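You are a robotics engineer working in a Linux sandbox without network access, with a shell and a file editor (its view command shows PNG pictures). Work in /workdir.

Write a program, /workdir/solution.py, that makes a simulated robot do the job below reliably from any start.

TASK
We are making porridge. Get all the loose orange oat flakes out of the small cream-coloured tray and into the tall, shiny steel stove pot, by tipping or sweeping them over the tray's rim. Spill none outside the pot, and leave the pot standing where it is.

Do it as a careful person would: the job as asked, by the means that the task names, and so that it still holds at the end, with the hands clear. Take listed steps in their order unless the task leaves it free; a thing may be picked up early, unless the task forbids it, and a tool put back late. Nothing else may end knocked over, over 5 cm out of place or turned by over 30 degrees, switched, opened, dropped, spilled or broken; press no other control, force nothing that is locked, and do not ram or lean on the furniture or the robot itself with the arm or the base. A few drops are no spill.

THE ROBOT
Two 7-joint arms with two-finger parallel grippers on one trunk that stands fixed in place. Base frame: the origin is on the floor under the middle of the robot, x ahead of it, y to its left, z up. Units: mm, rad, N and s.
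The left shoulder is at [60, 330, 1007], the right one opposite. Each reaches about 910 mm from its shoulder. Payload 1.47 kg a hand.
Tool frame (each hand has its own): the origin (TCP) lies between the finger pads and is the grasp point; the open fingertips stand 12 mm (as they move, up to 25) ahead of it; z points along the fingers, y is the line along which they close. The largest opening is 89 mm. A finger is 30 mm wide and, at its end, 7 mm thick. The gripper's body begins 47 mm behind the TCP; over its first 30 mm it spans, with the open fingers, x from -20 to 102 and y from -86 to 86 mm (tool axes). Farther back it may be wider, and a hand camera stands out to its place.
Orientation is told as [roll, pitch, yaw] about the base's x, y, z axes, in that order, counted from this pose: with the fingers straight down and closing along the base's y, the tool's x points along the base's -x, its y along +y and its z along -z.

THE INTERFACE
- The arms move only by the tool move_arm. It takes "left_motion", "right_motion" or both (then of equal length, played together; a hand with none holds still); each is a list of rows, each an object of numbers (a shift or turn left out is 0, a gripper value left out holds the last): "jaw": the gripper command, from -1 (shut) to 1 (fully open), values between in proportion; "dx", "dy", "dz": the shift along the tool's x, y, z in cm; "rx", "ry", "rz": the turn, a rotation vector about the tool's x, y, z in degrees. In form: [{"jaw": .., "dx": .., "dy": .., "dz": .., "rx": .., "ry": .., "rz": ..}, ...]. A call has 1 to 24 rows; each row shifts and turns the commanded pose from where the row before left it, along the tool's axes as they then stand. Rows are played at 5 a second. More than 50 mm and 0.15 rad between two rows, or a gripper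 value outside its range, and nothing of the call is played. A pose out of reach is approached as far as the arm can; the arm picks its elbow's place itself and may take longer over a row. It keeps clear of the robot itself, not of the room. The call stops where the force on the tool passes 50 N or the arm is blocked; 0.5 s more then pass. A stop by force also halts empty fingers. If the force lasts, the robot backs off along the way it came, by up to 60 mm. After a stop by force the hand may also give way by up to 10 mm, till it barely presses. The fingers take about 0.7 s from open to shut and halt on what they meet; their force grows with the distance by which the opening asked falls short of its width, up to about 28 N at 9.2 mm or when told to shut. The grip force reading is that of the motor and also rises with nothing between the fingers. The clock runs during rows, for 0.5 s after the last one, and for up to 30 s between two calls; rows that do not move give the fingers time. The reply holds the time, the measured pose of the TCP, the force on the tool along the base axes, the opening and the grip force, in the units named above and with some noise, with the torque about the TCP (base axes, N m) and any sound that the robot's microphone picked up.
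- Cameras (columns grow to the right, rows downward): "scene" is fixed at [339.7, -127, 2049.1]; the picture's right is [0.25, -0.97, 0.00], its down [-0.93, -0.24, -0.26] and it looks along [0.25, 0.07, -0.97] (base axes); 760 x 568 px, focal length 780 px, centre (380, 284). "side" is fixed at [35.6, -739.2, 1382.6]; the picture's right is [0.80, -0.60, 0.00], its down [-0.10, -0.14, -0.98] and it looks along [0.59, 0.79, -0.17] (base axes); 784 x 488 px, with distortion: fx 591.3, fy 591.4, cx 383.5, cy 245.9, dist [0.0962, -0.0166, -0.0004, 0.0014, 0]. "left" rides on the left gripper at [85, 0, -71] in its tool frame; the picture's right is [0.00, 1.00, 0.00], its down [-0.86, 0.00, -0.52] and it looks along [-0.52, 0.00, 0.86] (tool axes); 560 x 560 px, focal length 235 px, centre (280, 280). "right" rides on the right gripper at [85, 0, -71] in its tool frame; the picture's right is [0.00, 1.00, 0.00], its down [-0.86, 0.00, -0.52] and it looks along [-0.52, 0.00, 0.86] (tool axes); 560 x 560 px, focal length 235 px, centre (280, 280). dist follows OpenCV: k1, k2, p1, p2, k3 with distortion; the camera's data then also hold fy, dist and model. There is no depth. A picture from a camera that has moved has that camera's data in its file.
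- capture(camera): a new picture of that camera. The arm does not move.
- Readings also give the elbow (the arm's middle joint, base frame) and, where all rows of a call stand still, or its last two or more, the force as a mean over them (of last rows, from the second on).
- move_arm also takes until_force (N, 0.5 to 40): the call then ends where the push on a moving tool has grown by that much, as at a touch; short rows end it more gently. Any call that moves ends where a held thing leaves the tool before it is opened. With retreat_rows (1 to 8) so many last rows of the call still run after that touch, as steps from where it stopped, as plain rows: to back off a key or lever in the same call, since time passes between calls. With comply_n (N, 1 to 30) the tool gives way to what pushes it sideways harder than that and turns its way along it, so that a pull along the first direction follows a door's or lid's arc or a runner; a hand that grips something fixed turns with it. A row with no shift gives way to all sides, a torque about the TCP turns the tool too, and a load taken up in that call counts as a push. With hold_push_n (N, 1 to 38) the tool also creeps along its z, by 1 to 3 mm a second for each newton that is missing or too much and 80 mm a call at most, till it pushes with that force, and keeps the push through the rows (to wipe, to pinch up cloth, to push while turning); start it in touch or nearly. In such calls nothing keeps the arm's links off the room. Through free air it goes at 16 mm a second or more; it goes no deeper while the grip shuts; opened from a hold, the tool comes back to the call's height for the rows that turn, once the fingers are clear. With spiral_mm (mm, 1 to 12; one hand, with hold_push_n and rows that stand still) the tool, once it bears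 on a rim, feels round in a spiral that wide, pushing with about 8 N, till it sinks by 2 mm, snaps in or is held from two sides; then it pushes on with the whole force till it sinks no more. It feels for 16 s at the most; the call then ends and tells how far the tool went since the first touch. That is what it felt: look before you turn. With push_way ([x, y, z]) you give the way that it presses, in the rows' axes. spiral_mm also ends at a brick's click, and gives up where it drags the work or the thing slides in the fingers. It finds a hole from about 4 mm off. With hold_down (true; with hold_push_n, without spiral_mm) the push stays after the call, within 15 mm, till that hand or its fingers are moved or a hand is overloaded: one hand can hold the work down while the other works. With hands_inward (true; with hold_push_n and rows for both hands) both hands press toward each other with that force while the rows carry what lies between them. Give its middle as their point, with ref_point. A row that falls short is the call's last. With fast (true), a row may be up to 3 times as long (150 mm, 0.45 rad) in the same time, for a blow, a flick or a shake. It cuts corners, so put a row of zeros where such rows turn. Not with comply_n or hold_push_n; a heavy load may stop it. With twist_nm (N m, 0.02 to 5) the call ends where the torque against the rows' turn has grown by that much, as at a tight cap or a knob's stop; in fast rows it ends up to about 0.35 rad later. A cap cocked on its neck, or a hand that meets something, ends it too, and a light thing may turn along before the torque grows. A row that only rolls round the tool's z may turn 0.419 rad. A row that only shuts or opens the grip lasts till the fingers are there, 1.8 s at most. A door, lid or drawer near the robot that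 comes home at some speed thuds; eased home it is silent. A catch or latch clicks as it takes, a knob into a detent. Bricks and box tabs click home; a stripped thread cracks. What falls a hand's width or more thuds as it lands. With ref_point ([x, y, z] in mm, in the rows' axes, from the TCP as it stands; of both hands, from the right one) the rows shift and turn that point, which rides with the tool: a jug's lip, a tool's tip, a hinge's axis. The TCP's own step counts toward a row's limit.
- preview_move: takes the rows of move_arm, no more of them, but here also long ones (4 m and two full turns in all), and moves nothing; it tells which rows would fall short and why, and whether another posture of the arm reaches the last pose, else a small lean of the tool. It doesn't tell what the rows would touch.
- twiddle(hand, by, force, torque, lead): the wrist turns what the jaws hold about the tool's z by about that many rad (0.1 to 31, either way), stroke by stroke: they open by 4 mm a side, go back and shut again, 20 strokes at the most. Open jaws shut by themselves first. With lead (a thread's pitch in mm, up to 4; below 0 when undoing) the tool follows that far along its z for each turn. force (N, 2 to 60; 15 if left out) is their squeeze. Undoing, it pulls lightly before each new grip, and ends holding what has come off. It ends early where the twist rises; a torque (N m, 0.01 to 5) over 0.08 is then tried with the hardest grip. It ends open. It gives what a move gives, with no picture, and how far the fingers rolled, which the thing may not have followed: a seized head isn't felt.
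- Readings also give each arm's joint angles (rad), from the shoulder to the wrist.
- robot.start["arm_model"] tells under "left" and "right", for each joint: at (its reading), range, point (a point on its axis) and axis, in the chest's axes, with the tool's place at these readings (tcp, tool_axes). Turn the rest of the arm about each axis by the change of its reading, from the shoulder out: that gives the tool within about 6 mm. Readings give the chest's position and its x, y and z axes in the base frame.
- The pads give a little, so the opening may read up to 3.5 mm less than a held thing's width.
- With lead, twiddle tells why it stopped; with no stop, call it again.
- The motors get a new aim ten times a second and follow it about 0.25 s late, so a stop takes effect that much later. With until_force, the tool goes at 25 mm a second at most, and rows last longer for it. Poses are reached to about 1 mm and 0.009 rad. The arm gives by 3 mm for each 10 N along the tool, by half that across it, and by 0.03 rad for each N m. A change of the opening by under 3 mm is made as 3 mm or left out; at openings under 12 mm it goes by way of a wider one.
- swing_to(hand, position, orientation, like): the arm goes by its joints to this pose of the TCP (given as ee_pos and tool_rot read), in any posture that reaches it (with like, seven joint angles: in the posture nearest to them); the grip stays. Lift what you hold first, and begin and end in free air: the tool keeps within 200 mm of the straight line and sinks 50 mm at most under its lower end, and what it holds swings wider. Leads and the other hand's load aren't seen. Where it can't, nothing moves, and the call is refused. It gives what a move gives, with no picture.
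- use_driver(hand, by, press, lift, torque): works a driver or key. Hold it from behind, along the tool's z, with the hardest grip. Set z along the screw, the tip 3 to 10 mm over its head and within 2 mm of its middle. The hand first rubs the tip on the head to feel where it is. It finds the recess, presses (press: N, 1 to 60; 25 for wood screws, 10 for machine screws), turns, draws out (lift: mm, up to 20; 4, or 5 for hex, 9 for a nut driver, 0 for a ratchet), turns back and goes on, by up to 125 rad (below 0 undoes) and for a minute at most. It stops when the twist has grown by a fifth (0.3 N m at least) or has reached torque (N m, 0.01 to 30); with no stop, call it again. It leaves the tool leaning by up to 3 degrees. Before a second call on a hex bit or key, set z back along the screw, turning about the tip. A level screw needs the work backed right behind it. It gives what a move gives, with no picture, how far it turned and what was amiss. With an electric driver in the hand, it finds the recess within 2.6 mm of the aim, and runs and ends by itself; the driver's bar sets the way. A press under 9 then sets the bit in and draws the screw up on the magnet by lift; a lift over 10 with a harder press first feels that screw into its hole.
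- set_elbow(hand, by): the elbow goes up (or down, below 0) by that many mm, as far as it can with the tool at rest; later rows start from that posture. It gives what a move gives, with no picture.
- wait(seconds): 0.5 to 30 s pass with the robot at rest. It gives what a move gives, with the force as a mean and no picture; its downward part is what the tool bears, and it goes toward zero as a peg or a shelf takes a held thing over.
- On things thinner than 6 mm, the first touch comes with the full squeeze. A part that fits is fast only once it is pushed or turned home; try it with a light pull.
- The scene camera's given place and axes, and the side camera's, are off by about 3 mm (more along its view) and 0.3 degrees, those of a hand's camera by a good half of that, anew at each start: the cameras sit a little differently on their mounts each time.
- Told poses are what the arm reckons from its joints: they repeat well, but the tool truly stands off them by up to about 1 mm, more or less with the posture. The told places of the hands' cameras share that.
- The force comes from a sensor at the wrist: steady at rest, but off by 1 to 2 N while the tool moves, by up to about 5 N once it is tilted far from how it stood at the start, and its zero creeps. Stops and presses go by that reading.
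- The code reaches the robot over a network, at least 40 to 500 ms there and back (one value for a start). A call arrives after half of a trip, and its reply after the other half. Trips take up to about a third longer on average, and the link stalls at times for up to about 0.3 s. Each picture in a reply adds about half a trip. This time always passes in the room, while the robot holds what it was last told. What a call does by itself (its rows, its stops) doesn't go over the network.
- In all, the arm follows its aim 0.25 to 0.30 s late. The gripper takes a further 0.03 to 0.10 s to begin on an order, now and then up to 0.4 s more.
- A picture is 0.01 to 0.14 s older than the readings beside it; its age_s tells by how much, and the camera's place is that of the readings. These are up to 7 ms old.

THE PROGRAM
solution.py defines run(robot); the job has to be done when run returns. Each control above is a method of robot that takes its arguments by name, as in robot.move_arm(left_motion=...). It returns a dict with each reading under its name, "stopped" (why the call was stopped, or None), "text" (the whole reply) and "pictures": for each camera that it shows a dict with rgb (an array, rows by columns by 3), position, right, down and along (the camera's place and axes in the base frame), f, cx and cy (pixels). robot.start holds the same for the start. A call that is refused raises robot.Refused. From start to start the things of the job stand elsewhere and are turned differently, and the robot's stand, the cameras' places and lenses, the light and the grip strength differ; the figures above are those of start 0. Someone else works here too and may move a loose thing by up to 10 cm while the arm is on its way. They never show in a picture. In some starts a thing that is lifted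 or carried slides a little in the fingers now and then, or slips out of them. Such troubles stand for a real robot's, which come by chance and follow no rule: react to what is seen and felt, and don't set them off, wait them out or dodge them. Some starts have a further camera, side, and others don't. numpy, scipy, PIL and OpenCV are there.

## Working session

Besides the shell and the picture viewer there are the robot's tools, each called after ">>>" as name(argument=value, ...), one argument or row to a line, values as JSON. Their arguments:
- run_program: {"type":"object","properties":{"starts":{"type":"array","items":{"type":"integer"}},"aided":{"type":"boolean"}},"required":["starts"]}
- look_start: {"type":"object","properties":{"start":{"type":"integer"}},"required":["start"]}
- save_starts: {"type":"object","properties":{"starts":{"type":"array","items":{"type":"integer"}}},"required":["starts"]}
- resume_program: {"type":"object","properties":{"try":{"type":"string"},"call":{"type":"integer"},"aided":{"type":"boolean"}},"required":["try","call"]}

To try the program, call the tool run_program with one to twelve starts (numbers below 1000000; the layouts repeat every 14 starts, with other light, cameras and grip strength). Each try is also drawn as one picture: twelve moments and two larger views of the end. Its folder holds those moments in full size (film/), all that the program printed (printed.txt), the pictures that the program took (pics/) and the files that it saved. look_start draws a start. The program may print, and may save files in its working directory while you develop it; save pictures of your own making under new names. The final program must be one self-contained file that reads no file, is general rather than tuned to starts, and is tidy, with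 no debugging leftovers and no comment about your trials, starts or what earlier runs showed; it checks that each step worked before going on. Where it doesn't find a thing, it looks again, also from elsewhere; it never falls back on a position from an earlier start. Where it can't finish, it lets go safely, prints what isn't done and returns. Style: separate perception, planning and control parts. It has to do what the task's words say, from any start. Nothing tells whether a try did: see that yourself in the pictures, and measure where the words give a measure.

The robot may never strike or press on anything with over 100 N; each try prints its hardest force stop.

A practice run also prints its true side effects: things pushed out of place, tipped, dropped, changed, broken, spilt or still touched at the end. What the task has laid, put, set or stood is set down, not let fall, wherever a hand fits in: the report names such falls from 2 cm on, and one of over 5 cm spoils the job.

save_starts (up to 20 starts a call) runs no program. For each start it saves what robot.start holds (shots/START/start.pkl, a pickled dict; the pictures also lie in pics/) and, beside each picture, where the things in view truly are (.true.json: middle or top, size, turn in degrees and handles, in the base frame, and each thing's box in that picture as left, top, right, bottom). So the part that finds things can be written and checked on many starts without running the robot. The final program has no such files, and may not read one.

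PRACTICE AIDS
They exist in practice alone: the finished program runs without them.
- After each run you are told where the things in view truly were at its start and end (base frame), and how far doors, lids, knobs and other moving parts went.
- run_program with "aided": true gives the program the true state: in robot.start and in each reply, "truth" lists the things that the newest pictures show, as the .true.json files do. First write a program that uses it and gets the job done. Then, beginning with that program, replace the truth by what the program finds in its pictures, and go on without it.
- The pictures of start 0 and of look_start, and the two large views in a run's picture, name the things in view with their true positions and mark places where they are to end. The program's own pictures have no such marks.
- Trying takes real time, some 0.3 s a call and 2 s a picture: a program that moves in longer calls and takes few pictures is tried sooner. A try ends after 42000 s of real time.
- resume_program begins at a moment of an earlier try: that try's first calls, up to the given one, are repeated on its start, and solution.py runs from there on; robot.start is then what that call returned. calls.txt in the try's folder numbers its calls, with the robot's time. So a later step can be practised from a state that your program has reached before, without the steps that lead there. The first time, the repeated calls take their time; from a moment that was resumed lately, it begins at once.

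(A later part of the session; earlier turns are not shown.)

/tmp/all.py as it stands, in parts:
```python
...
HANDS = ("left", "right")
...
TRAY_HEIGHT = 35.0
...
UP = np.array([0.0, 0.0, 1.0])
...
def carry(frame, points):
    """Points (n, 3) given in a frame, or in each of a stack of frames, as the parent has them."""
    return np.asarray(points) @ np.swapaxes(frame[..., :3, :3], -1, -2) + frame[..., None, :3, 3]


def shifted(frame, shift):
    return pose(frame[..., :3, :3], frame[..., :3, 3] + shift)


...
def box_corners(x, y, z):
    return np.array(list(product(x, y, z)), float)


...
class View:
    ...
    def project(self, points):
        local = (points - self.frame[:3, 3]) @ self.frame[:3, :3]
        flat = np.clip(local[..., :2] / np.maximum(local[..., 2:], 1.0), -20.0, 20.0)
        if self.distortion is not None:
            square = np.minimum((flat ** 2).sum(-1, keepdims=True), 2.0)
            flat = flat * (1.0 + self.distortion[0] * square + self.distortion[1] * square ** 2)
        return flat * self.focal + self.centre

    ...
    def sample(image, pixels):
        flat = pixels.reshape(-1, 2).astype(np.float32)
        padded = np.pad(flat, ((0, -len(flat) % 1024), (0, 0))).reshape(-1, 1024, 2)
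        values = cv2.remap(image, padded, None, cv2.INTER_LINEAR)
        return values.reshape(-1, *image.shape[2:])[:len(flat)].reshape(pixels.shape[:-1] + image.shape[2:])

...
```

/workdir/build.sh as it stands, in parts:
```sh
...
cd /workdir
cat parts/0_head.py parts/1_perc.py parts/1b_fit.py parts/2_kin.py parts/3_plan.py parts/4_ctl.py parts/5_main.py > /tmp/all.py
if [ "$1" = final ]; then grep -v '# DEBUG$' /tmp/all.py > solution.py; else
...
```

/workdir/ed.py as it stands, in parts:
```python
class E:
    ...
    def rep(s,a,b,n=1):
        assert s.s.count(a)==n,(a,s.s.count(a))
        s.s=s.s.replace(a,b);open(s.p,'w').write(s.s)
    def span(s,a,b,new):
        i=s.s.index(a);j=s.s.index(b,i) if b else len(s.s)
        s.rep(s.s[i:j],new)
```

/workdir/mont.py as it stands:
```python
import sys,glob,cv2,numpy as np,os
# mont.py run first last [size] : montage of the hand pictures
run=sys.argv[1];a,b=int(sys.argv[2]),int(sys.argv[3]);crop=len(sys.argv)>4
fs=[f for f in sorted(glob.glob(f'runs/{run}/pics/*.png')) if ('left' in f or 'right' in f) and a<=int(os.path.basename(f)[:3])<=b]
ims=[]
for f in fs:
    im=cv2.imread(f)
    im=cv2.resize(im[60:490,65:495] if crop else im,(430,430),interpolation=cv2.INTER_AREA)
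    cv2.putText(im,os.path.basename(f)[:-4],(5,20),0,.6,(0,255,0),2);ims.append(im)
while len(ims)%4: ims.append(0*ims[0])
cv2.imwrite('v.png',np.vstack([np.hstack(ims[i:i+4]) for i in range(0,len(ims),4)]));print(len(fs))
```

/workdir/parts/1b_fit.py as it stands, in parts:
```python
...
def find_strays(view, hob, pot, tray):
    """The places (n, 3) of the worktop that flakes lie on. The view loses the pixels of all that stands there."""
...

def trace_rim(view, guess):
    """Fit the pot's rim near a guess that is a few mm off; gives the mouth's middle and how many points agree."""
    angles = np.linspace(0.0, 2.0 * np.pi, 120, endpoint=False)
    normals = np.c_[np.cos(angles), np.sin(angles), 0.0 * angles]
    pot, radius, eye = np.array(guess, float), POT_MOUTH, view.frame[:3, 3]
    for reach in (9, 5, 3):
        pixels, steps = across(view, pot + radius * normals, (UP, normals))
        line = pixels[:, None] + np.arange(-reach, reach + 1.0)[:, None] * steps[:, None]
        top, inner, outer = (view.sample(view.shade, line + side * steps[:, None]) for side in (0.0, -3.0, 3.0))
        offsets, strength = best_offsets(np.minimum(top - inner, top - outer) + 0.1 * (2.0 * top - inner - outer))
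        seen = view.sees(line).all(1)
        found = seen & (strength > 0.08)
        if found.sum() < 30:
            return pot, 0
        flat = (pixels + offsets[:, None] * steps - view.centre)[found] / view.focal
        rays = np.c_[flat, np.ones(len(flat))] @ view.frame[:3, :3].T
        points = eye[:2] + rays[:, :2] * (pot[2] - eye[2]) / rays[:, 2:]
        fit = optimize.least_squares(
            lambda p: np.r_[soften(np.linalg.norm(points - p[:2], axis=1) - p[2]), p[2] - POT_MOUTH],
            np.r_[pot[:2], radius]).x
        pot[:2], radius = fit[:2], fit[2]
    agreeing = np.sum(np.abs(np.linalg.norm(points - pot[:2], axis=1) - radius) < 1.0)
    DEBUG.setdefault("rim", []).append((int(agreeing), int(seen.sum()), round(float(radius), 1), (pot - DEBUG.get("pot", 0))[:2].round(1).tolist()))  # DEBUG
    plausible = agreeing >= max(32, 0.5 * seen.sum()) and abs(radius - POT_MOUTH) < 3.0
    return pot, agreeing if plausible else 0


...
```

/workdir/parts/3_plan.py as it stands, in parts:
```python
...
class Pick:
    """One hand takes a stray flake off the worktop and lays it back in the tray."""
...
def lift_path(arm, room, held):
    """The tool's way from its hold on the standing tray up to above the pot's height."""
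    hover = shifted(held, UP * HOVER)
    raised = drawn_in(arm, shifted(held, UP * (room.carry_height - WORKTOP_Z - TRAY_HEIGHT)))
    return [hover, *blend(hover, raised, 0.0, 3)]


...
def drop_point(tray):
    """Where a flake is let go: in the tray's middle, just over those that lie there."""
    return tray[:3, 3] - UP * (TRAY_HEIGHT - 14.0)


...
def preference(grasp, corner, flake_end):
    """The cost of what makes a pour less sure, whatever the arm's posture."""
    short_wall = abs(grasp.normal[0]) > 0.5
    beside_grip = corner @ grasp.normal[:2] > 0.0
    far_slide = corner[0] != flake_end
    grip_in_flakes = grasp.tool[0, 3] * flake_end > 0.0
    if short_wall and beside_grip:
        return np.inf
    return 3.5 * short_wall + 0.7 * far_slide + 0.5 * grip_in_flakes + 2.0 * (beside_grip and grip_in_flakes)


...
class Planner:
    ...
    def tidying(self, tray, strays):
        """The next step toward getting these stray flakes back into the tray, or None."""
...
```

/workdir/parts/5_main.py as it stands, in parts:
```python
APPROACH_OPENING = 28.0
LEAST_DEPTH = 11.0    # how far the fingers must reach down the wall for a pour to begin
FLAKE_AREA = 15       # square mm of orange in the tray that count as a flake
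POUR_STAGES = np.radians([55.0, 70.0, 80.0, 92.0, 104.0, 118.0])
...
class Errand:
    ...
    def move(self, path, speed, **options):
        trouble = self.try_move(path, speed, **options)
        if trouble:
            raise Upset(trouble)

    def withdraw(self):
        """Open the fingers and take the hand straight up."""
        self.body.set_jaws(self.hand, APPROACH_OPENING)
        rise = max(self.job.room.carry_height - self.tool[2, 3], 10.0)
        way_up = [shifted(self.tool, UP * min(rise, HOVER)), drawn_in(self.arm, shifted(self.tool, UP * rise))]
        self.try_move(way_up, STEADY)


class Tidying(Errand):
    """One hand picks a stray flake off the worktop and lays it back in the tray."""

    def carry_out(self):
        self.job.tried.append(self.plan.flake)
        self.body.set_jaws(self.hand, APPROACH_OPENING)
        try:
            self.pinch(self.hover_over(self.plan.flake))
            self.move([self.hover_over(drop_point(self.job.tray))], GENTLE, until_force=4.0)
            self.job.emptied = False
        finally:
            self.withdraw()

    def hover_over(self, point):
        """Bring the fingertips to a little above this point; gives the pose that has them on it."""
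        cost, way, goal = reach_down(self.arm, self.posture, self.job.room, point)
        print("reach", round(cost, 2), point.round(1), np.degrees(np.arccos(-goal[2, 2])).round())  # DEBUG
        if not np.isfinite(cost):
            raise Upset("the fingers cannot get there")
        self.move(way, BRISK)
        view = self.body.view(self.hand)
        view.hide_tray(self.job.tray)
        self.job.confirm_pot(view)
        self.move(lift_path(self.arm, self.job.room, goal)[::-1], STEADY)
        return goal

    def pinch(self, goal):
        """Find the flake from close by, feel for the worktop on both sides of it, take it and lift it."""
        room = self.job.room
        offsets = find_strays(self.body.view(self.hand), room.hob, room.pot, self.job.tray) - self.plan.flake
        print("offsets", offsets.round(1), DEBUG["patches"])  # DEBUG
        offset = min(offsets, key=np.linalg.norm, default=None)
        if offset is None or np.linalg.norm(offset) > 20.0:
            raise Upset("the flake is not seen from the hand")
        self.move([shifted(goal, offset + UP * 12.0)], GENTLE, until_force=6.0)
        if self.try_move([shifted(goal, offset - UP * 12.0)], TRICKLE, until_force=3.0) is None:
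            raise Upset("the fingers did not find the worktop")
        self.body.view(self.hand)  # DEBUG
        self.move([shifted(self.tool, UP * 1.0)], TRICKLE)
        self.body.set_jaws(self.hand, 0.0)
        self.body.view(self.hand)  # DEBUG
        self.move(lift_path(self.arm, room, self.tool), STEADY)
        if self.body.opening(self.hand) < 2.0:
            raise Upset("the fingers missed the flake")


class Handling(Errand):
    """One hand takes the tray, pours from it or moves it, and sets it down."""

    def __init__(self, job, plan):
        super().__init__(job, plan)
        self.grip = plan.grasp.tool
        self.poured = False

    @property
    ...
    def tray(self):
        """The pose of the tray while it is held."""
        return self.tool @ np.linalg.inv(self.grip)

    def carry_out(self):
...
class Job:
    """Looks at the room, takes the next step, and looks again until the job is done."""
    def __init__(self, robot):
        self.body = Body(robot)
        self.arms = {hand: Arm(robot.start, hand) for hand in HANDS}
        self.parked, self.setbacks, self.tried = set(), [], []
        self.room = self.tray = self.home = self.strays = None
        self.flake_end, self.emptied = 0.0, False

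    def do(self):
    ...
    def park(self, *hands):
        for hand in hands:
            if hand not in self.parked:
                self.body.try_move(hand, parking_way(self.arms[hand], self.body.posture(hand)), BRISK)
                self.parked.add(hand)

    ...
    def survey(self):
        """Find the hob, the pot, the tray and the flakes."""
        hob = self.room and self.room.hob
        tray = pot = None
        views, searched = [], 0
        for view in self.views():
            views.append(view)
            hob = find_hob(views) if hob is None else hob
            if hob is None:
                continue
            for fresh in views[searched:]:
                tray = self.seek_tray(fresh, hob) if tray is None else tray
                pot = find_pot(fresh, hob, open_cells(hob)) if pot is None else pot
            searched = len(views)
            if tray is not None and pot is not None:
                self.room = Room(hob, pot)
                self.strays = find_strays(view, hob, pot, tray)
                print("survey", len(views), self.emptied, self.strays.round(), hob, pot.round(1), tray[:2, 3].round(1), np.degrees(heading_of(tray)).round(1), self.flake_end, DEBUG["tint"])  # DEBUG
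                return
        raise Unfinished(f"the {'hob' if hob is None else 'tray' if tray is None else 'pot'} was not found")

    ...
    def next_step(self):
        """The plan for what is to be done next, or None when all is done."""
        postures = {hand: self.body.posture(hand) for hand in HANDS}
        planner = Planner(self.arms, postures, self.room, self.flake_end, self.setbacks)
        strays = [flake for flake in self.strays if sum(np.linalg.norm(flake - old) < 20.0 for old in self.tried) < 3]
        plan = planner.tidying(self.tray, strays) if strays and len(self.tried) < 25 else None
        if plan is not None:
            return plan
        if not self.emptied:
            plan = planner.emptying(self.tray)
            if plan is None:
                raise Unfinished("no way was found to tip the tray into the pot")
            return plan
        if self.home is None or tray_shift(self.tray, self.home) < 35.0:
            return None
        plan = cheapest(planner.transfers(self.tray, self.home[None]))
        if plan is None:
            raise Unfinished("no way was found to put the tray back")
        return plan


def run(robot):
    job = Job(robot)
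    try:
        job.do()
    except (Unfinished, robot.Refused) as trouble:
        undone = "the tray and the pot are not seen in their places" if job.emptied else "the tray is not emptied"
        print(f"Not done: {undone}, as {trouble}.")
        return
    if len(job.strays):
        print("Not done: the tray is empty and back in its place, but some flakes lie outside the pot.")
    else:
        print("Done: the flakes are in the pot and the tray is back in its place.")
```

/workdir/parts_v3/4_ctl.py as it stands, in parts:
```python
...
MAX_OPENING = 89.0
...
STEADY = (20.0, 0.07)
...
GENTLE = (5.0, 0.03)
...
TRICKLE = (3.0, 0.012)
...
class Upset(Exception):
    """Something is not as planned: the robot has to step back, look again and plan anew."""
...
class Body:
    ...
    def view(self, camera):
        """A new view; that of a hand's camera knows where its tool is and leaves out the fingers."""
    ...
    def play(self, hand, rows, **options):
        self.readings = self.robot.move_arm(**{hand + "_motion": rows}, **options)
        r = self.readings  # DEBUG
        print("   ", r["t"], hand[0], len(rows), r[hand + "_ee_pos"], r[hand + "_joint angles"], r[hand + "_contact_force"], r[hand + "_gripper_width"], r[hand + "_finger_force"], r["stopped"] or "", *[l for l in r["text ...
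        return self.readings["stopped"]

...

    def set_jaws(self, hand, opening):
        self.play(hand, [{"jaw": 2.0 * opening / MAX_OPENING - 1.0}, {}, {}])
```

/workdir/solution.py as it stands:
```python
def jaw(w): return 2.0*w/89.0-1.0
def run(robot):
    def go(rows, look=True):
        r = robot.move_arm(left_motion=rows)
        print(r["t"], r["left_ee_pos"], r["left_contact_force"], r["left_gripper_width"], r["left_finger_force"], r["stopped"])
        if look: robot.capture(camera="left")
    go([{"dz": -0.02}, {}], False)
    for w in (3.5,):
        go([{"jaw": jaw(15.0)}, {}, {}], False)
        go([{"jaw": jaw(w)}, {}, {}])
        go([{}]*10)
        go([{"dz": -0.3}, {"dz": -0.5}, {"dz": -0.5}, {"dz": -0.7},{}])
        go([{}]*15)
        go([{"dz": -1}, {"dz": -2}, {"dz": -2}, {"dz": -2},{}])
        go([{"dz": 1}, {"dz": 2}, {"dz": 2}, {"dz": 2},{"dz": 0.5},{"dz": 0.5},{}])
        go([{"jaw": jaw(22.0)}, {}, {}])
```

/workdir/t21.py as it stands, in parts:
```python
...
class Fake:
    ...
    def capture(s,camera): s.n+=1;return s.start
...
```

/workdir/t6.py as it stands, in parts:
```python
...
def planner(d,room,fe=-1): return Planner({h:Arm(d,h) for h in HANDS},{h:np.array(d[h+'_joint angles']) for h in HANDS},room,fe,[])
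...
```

View /workdir/v.png

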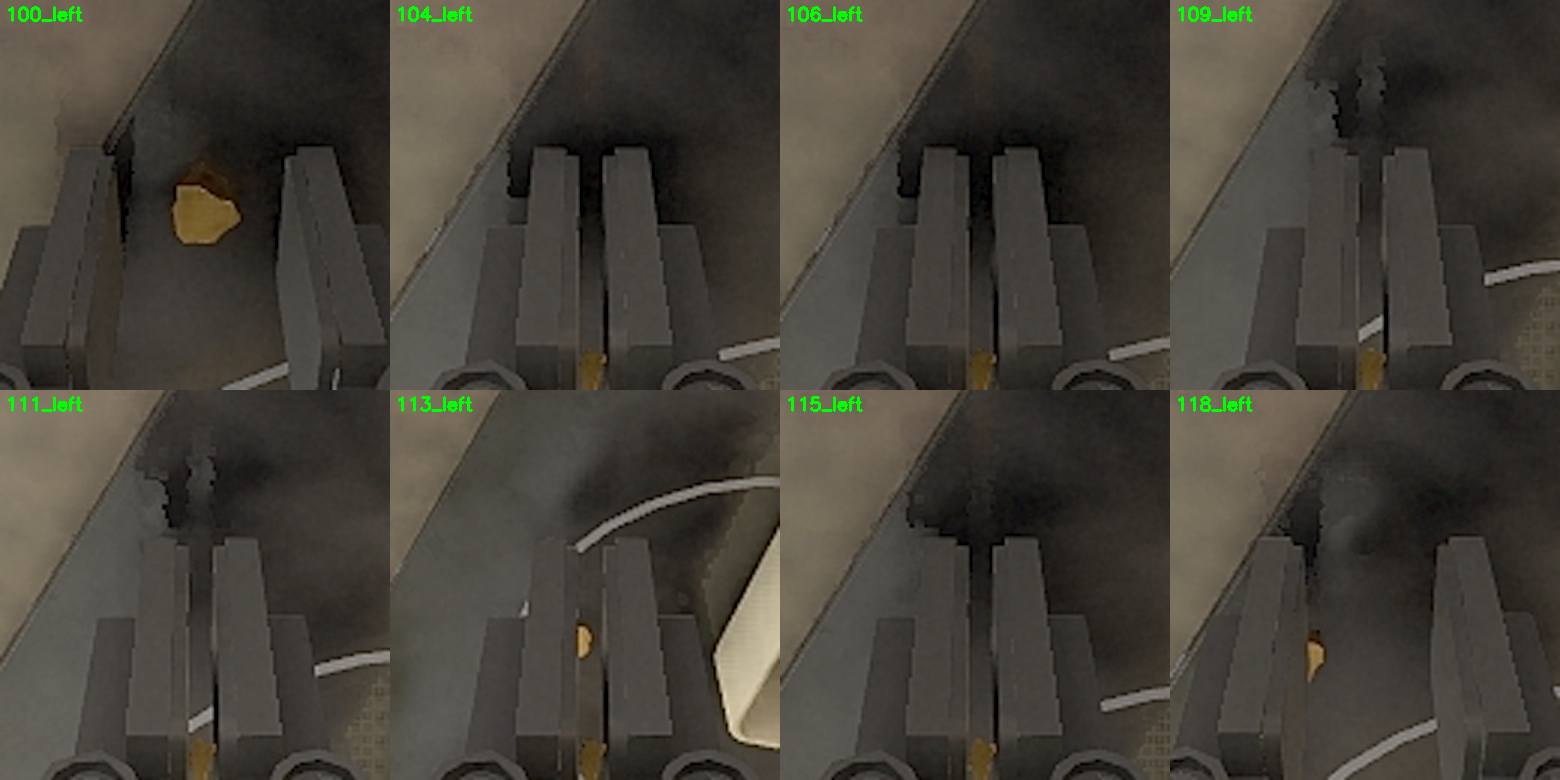

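```bash
cd /workdir && sed -n 140,185p runs/020_start367/debug.txt | cut -c1-200; python3 mont.py 020_start367 161 234 c
```

```text
    256.3 l 13 [676.0, 138.4, 1167.6] [0.124, 0.086, 0.325, 1.73, -0.935, 0.742, 1.215] [1.1, -2.8, -3.8] 3.3 24.9 
grip (0, 0, 0) (0, 0, 0) 0.0 0.0 [0. 0. 0.] [0. 0. 0.] depth 23.9
pour 2.37 Pour(corner=array([1., 1.]), sway=0.0, heading=np.float64(1.0471975511965976), swing=np.float64(0.0))
    260.2 l 14 [597.1, -84.0, 1200.6] [0.318, 0.356, 0.571, 1.208, -0.56, 1.096, 1.401] [2.1, -0.7, -3.1] 3.3 25.7 
grip (4, 0, 2) (4, 0, 2) 0.11 0.0 [0. 0. 0.] [0. 0. 0.] depth 23.9
pot [ 740.1 -132.7 1094. ] [(52, 53, 49.9, [740.1, -132.7])]
    261.9 l 3 [596.7, -82.9, 1201.3] [0.318, 0.354, 0.572, 1.206, -0.557, 1.103, 1.398] [1.7, -0.9, -3.5] 3.0 25.2 
    266.6 l 20 [616.7, -90.8, 1188.6] [0.155, 0.407, 0.651, 1.218, -0.23, 0.958, 1.333] [2.0, 0.0, -3.0] 3.0 25.2 
tilt 55.0
grip (4, 0, 3) (4, 0, 3) 0.16 0.0 [0. 0. 0.] [0. 0. 0.] depth 23.9
pot [ 741.4 -132.1 1094. ] [(68, 76, 49.3, [741.4, -132.1])]
    270.8 l 16 [673.1, -108.3, 1167.5] [0.159, 0.658, 0.686, 0.972, -0.106, 0.937, 1.292] [1.6, 1.1, -2.2] 3.0 25.4 
tilt 70.0
grip (4, 1, 3) (4, 1, 3) 0.11 0.0 [0. 0. 0.] [0. 0. 0.] depth 23.9
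pot [ 741.7 -132.7 1094. ] [(68, 86, 49.5, [741.7, -132.7])]
    275.4 l 17 [678.7, -100.7, 1149.9] [0.026, 0.668, 0.784, 1.098, 0.052, 0.831, 1.222] [1.8, 1.5, -2.5] 3.0 25.5 
tilt 80.0
grip (47, 6, 40) (47, 6, 42) 0.58 3.8 [ 0.8 -0.   3.5] [ 0.   0.5 -0. ] depth 22.6
pot [ 742.1 -133.4 1094. ] [(51, 80, 50.0, [742.1, -133.4])]
    280.7 l 21 [684.3, -87.2, 1142.4] [-0.122, 0.707, 0.913, 1.192, 0.241, 0.761, 1.124] [1.0, 2.8, -0.1] 3.0 25.1 
tilt 92.0
grip (40, 9, 19) (61, 14, 27) 0.18 0.0 [-0.  0.  0.] [-0. -0.  0.] depth 22.6
    285.8 l 20 [688.7, -78.3, 1131.4] [-0.26, 0.812, 1.08, 1.267, 0.361, 0.7, 1.037] [-1.1, 3.2, 3.3] 3.3 25.1 
tilt 104.0
grip (35, 9, 26) (66, 24, 30) 0.34 11.0 [-7.4  0.  -3.6] [-0.   6.6  0. ] depth 20.6
    289.6 l 17 [697.5, -72.9, 1124.2] [-0.272, 0.916, 1.127, 1.203, 0.405, 0.764, 0.965] [-0.4, 4.8, 1.8] 3.0 25.2 stopped in row 14 (left hand): the force on the tool changed by as much as was asked;
    297.5 l 21 [583.1, -71.4, 1215.8] [0.25, 0.354, 0.627, 1.138, -0.408, 1.199, 1.278] [1.6, -0.4, -3.2] 3.0 25.4 
grip (30, 11, 8) (33, 11, 29) 0.38 14.9 [ 9.5 -0.1 11.5] [ 0. -0. -0.] depth 19.9
emptied False 0.84
    301.5 l 14 [665.5, 134.7, 1172.4] [0.042, 0.099, 0.431, 1.651, -0.757, 0.859, 1.068] [1.1, -2.8, -3.9] 3.3 25.7 
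    304.6 l 12 [664.3, 133.1, 992.7] [0.009, 0.232, 0.431, 1.941, -1.194, 0.607, 1.555] [1.2, -2.5, -4.0] 3.3 24.9 
grip (54, 7, 50) (54, 7, 50) 0.62 6.2 [ 0.3 -0.   0.5] [ 0.  -3.1 -0. ] depth 19.4
    307.4 l 9 [664.6, 133.0, 959.4] [0.051, 0.279, 0.389, 1.97, -1.414, 0.595, 1.77] [1.5, -2.4, -4.3] 3.3 25.6 
grip (0, 0, 0) (0, 0, 0) 0.0 0.0 [-0.  0.  0.] [0. 0. 0.] depth 19.4
    310.0 l 9 [665.2, 133.9, 948.0] [0.056, 0.3, 0.379, 1.972, -1.45, 0.59, 1.808] [1.5, -2.5, -2.6] 3.0 24.8 stopped in row 8 (left hand): the force on the tool changed by as much as was asked; the c
    311.5 l 3 [664.1, 133.2, 947.9] [0.056, 0.297, 0.38, 1.976, -1.45, 0.59, 1.81] [1.4, -2.8, -2.1] 28.1 0.1 
    314.8 l 13 [664.7, 133.9, 1164.2] [0.019, 0.079, 0.45, 1.719, -0.846, 0.798, 1.155] [1.0, -2.8, -2.2] 28.1 0.0 
    319.9 l 22 [340.3, 462.0, 1306.2] [-0.328, -0.227, -0.08, 1.234, -0.019, 2.133, 2.019] [0.6, -0.1, 0.0] 28.1 0.1 
survey 1 False [] [528. -82. 904.] [ 751.2 -130.2 1094. ] [715. 100.] 15.0 1.0 0.94
plan left [0. 1. 0.] [ 1. -0. -0.] [  55. -124.] 4.63 Pour(corner=array([1., 1.]), sway=0.0, heading=np.float64(1.2566370614359172), swing=np.float64(0.0))
    331.7 l 3 [340.5, 461.8, 1306.1] [-0.328, -0.225, -0.08, 1.23, -0.021, 2.135, 2.019] [0.5, -0.3, -0.4] 28.1 0.1 
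    336.8 l 22 [675.2, 139.2, 1169.0] [0.049, 0.082, 0.403, 1.733, -0.951, 0.745, 1.237] [1.0, -2.6, -2.2] 28.1 0.1 
tray (array([716.7,  97.8]), np.float64(15.1)) 0.99 -0.1
confirm pot [ 751.2 -130.2 1094. ] [(93, 120, 48.6, [751.2, -130.2])]
    340.5 l 12 [675.2, 137.5, 987.2] [0.106, 0.253, 0.325, 1.95, -1.457, 0.602, 1.799] [1.1, -2.7, -2.5] 28.1 0.1 
tray (array([718.1,  97.8]), np.float64(15.1)) 0.96 0.1
26
```

View /workdir/v.png

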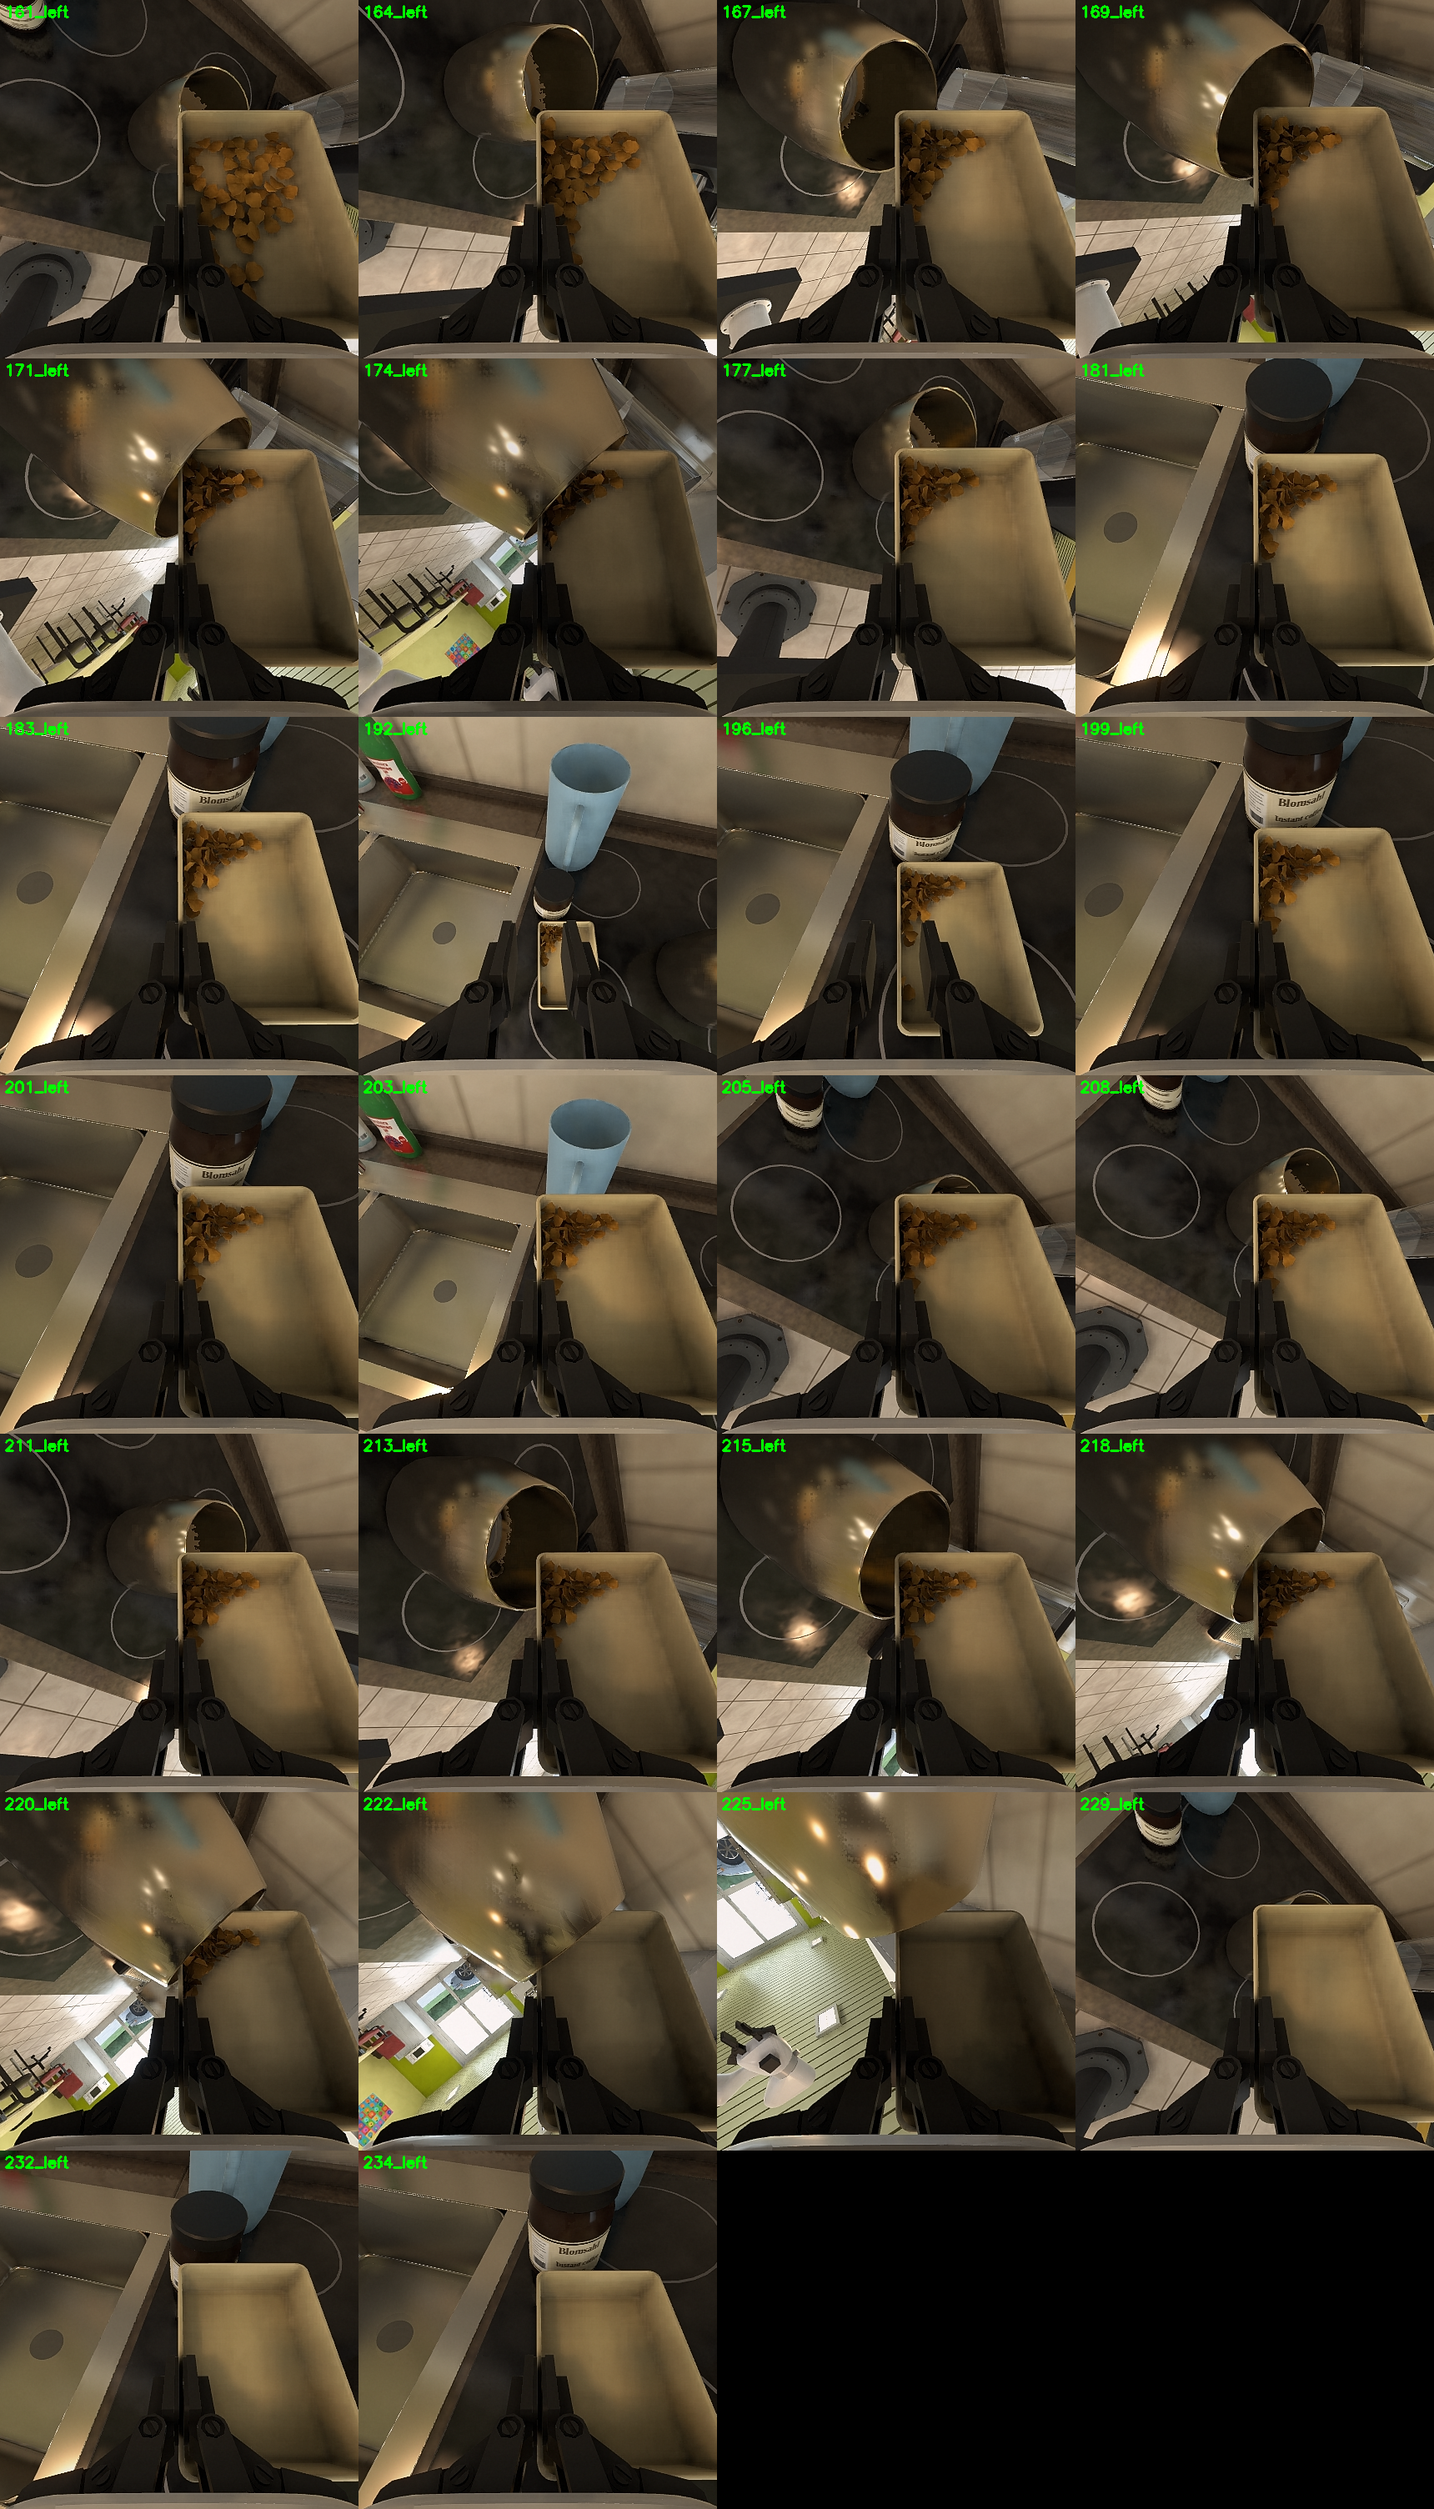

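```bash
cd /workdir && python3 - <<'EOF'
from ed import E
e=E('parts/3_plan.py')
e.rep('''    return 3.5 * short_wall + 0.7 * far_slide + 0.5 * grip_in_flakes + 2.0 * (beside_grip and grip_in_flakes)
''','''    return 3.5 * short_wall + 0.7 * far_slide + 0.5 * grip_in_flakes + beside_grip * (1.5 + grip_in_flakes)
''')
e.rep('''    """Where a flake is let go: in the tray's middle, just over those that lie there."""
    return tray[:3, 3] - UP * (TRAY_HEIGHT - 14.0)''','''    """Where a flake is let go: in the tray's middle, just over any that lie there."""
    return tray[:3, 3] - UP * (TRAY_HEIGHT - 11.0)''')
e=E('parts/1b_fit.py')
e.rep('''def trace_rim(''','''def sees_pinched_flake(view):
    """Whether the slit between the nearly shut pads shows something much more orange than the fingers."""
    def warmth(points):
        colour = np.log(view.sample(view.colour, view.project(carry(view.tool, points))))
        return colour[:, 0] - colour[:, 2]

    slit = warmth(box_corners((-6.0,), (-1.5, 0.0, 1.5), np.arange(-40.0, 30.0)))
    fingers = warmth(box_corners((12.0,), (-7.0, 7.0), np.arange(-10.0, 20.0)))
    DEBUG.update(slit=(np.sort(slit - np.median(fingers))[[-1, -6, -12, -60]].round(2), int(np.argmax(slit) % 70 - 40)))  # DEBUG
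    return np.sum(slit > np.median(fingers) + 0.6) >= 6


def trace_rim(''')
e=E('parts/4_ctl.py')
e.rep('''    def set_jaws(self, hand, opening):
        self.play(hand, [{"jaw": 2.0 * opening / MAX_OPENING - 1.0}, {}, {}])
''','''    def set_jaws(self, hand, *openings):
        self.play(hand, [{"jaw": 2.0 * opening / MAX_OPENING - 1.0} for opening in openings] + [{}, {}])
''')
e=E('parts/5_main.py')
e.rep('''APPROACH_OPENING = 28.0
''','''APPROACH_OPENING = 28.0
FLAKE_OPENINGS = (16.0, 12.0, 8.0, 4.0)    # closing so, the pads stand a flake on its edge and hold it
''')
e.span('''    def carry_out(self):
        self.job.tried''','''    def hover_over''','''    def carry_out(self):
        self.job.tried.append(self.plan.flake)
        self.body.set_jaws(self.hand, APPROACH_OPENING)
        try:
            self.pinch(self.hover_over(self.plan.flake))
            goal = self.hover_over(drop_point(self.job.tray))
            self.check_pinch()
            self.move([goal], GENTLE, until_force=4.0)
            self.job.outside -= 1
            self.job.emptied = False
        finally:
            self.withdraw()

''')
e.span('''        self.body.view(self.hand)  # DEBUG
        self.move([shifted(self.tool, UP * 1.0)], TRICKLE)''','''class Handling(''','''        self.body.view(self.hand)  # DEBUG
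        self.body.set_jaws(self.hand, *FLAKE_OPENINGS)
        self.body.view(self.hand)  # DEBUG
        way_up = lift_path(self.arm, room, self.tool)
        self.move(way_up[:1], GENTLE)
        self.check_pinch()
        self.move(way_up, STEADY)

    def check_pinch(self):
        if not sees_pinched_flake(self.body.view(self.hand)):
            print("slit no", DEBUG["slit"])  # DEBUG
            raise Upset("the flake is not between the fingers")
        print("slit yes", DEBUG["slit"])  # DEBUG


''')
e.rep('''        self.flake_end, self.emptied = 0.0, False
''','''        self.flake_end, self.emptied, self.outside = 0.0, False, 0
''')
e.rep('''                self.strays = find_strays(view, hob, pot, tray)
''','''                self.strays = find_strays(view, hob, pot, tray)
                self.outside = max(self.outside, len(self.strays))
''')
e.rep('''        plan = planner.tidying(self.tray, strays) if strays and len(self.tried) < 25 else None
''','''        tidy_up = strays and (self.emptied or self.tried) and len(self.tried) < 25
        plan = planner.tidying(self.tray, strays) if tidy_up else None
''')
e.rep('''    if len(job.strays):''','''    if job.outside:''')
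EOF
awk '$2>130 && $2<150' runs/020_start367/calls.txt
cat > inject2.py <<'EOF'


class Proxy:
    def __init__(self, robot):
        self.r = robot
        self.Refused = robot.Refused
        self.start = dict(robot.start)
        self.start["pictures"] = {c: robot.capture(camera=c)["pictures"][c] for c in HANDS}
    def __getattr__(self, name):
        return getattr(self.r, name)
_run = run
def run(robot):
    global LEANS, FLAKE_OPENINGS
    job = Job(Proxy(robot))
    job.parked = set(HANDS)
    job.survey()
    hand = "left"
    place = job.strays[np.argmin(job.strays[:, 1])]
    home = np.array([585.0, 10.0, 904.0])
    for lean, FLAKE_OPENINGS in TRIALS:
        LEANS = (lean,)
        t = Tidying(job, Pick(hand, place, 0.0))
        dprint("TRIAL", lean, FLAKE_OPENINGS)
        job.body.set_jaws(hand, APPROACH_OPENING)
        job.confirm_pot = lambda view: None
        try:
            t.pinch(t.hover_over(place))
            goal = t.hover_over(home + UP * 7.0)
            t.check_pinch()
            t.move([goal], GENTLE, until_force=4.0)
            place = home
            print(lean, FLAKE_OPENINGS, "ok")
        except Upset as u:
            print(lean, FLAKE_OPENINGS, u)
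        t.withdraw()
        S = find_strays(job.body.view(hand), job.room.hob, job.room.pot, job.tray)
        if not len(S) or np.linalg.norm(S - place, axis=1).min() > 60:
            job.parked.discard(hand); job.park(hand); job.survey(); S = job.strays
        print("   strays", S.round().tolist())
        if not len(S): return
        place = S[np.argmin(np.linalg.norm(S - place, axis=1))]
EOF
cat > mk2.sh <<'EOF'
#!/bin/bash
cd /workdir; ./build.sh; sed -i 's/product((0, 20, 32, 44, 55), range/product(LEANS, range/' solution.py; cat inject2.py >> solution.py; echo "TRIALS = $1" >> solution.py
EOF
chmod +x mk2.sh; ./mk2.sh '[(l,(16.,12.,8.,4.)) for l in (0,0,0,20,20,44,44)]'
```

```text
65 133.6 s move_arm
66 137.8 s move_arm
67 138.0 s capture
68 141.6 s move_arm
69 145.0 s move_arm
70 145.2 s capture
71 145.6 s capture
72 148.7 s move_arm
73 148.9 s capture
1604 solution.py
```

```bash
cd /workdir; ls; ls runs | tail -5; wc -l parts/* solution.py; cat mk2.sh; cat inject2.py
```

```text
build.sh
dev.py
e0.png
e1.png
ed.py
ends.py
exp1.py
geo.py
held.py
inject.py
inject2.py
legs.py
mk2.sh
mont.py
parts
parts_v1
parts_v2
parts_v3
pics
runs
sheet0.png
sheet1.png
sheet2.png
shots
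solution.py
spill.py
stage.py
start0
t1.py
t10.py
t11.py
t12.py
t13.py
t14.py
t15.py
t16.py
t17.py
t18.py
t19.py
t2.py
t20.py
t21.py
t22.py
t23.py
t24.py
t25.py
t26.py
t27.py
t28.py
t29.py
t3.py
t30.py
t4.py
t5.py
t6.py
t7.py
t8.py
t9.py
tools_sheet.py
v.png
v1.png
v2.png
w.png
zoom.py
019_start374
020_start367
021_start367
022_start367
023_start367
   123 parts/0_head.py
   184 parts/1_perc.py
   236 parts/1b_fit.py
    51 parts/2_kin.py
   455 parts/3_plan.py
   104 parts/4_ctl.py
   448 parts/5_main.py
  1646 solution.py
  3247 total
#!/bin/bash
cd /workdir; ./build.sh; sed -i 's/product((0, 20, 32, 44, 55), range/product(LEANS, range/' solution.py; cat inject2.py >> solution.py; echo "TRIALS = $1" >> solution.py


class Proxy:
    def __init__(self, robot):
        self.r = robot
        self.Refused = robot.Refused
        self.start = dict(robot.start)
        self.start["pictures"] = {c: robot.capture(camera=c)["pictures"][c] for c in HANDS}
    def __getattr__(self, name):
        return getattr(self.r, name)
_run = run
def run(robot):
    global LEANS, FLAKE_OPENINGS
    job = Job(Proxy(robot))
    job.parked = set(HANDS)
    job.survey()
    hand = "left"
    place = job.strays[np.argmin(job.strays[:, 1])]
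    home = np.array([585.0, 10.0, 904.0])
    for lean, FLAKE_OPENINGS in TRIALS:
        LEANS = (lean,)
        t = Tidying(job, Pick(hand, place, 0.0))
        dprint("TRIAL", lean, FLAKE_OPENINGS)
        job.body.set_jaws(hand, APPROACH_OPENING)
        job.confirm_pot = lambda view: None
        try:
            t.pinch(t.hover_over(place))
            goal = t.hover_over(home + UP * 7.0)
            t.check_pinch()
            t.move([goal], GENTLE, until_force=4.0)
            place = home
            print(lean, FLAKE_OPENINGS, "ok")
        except Upset as u:
            print(lean, FLAKE_OPENINGS, u)
        t.withdraw()
        S = find_strays(job.body.view(hand), job.room.hob, job.room.pot, job.tray)
        if not len(S) or np.linalg.norm(S - place, axis=1).min() > 60:
            job.parked.discard(hand); job.park(hand); job.survey(); S = job.strays
        print("   strays", S.round().tolist())
        if not len(S): return
        place = S[np.argmin(np.linalg.norm(S - place, axis=1))]
```

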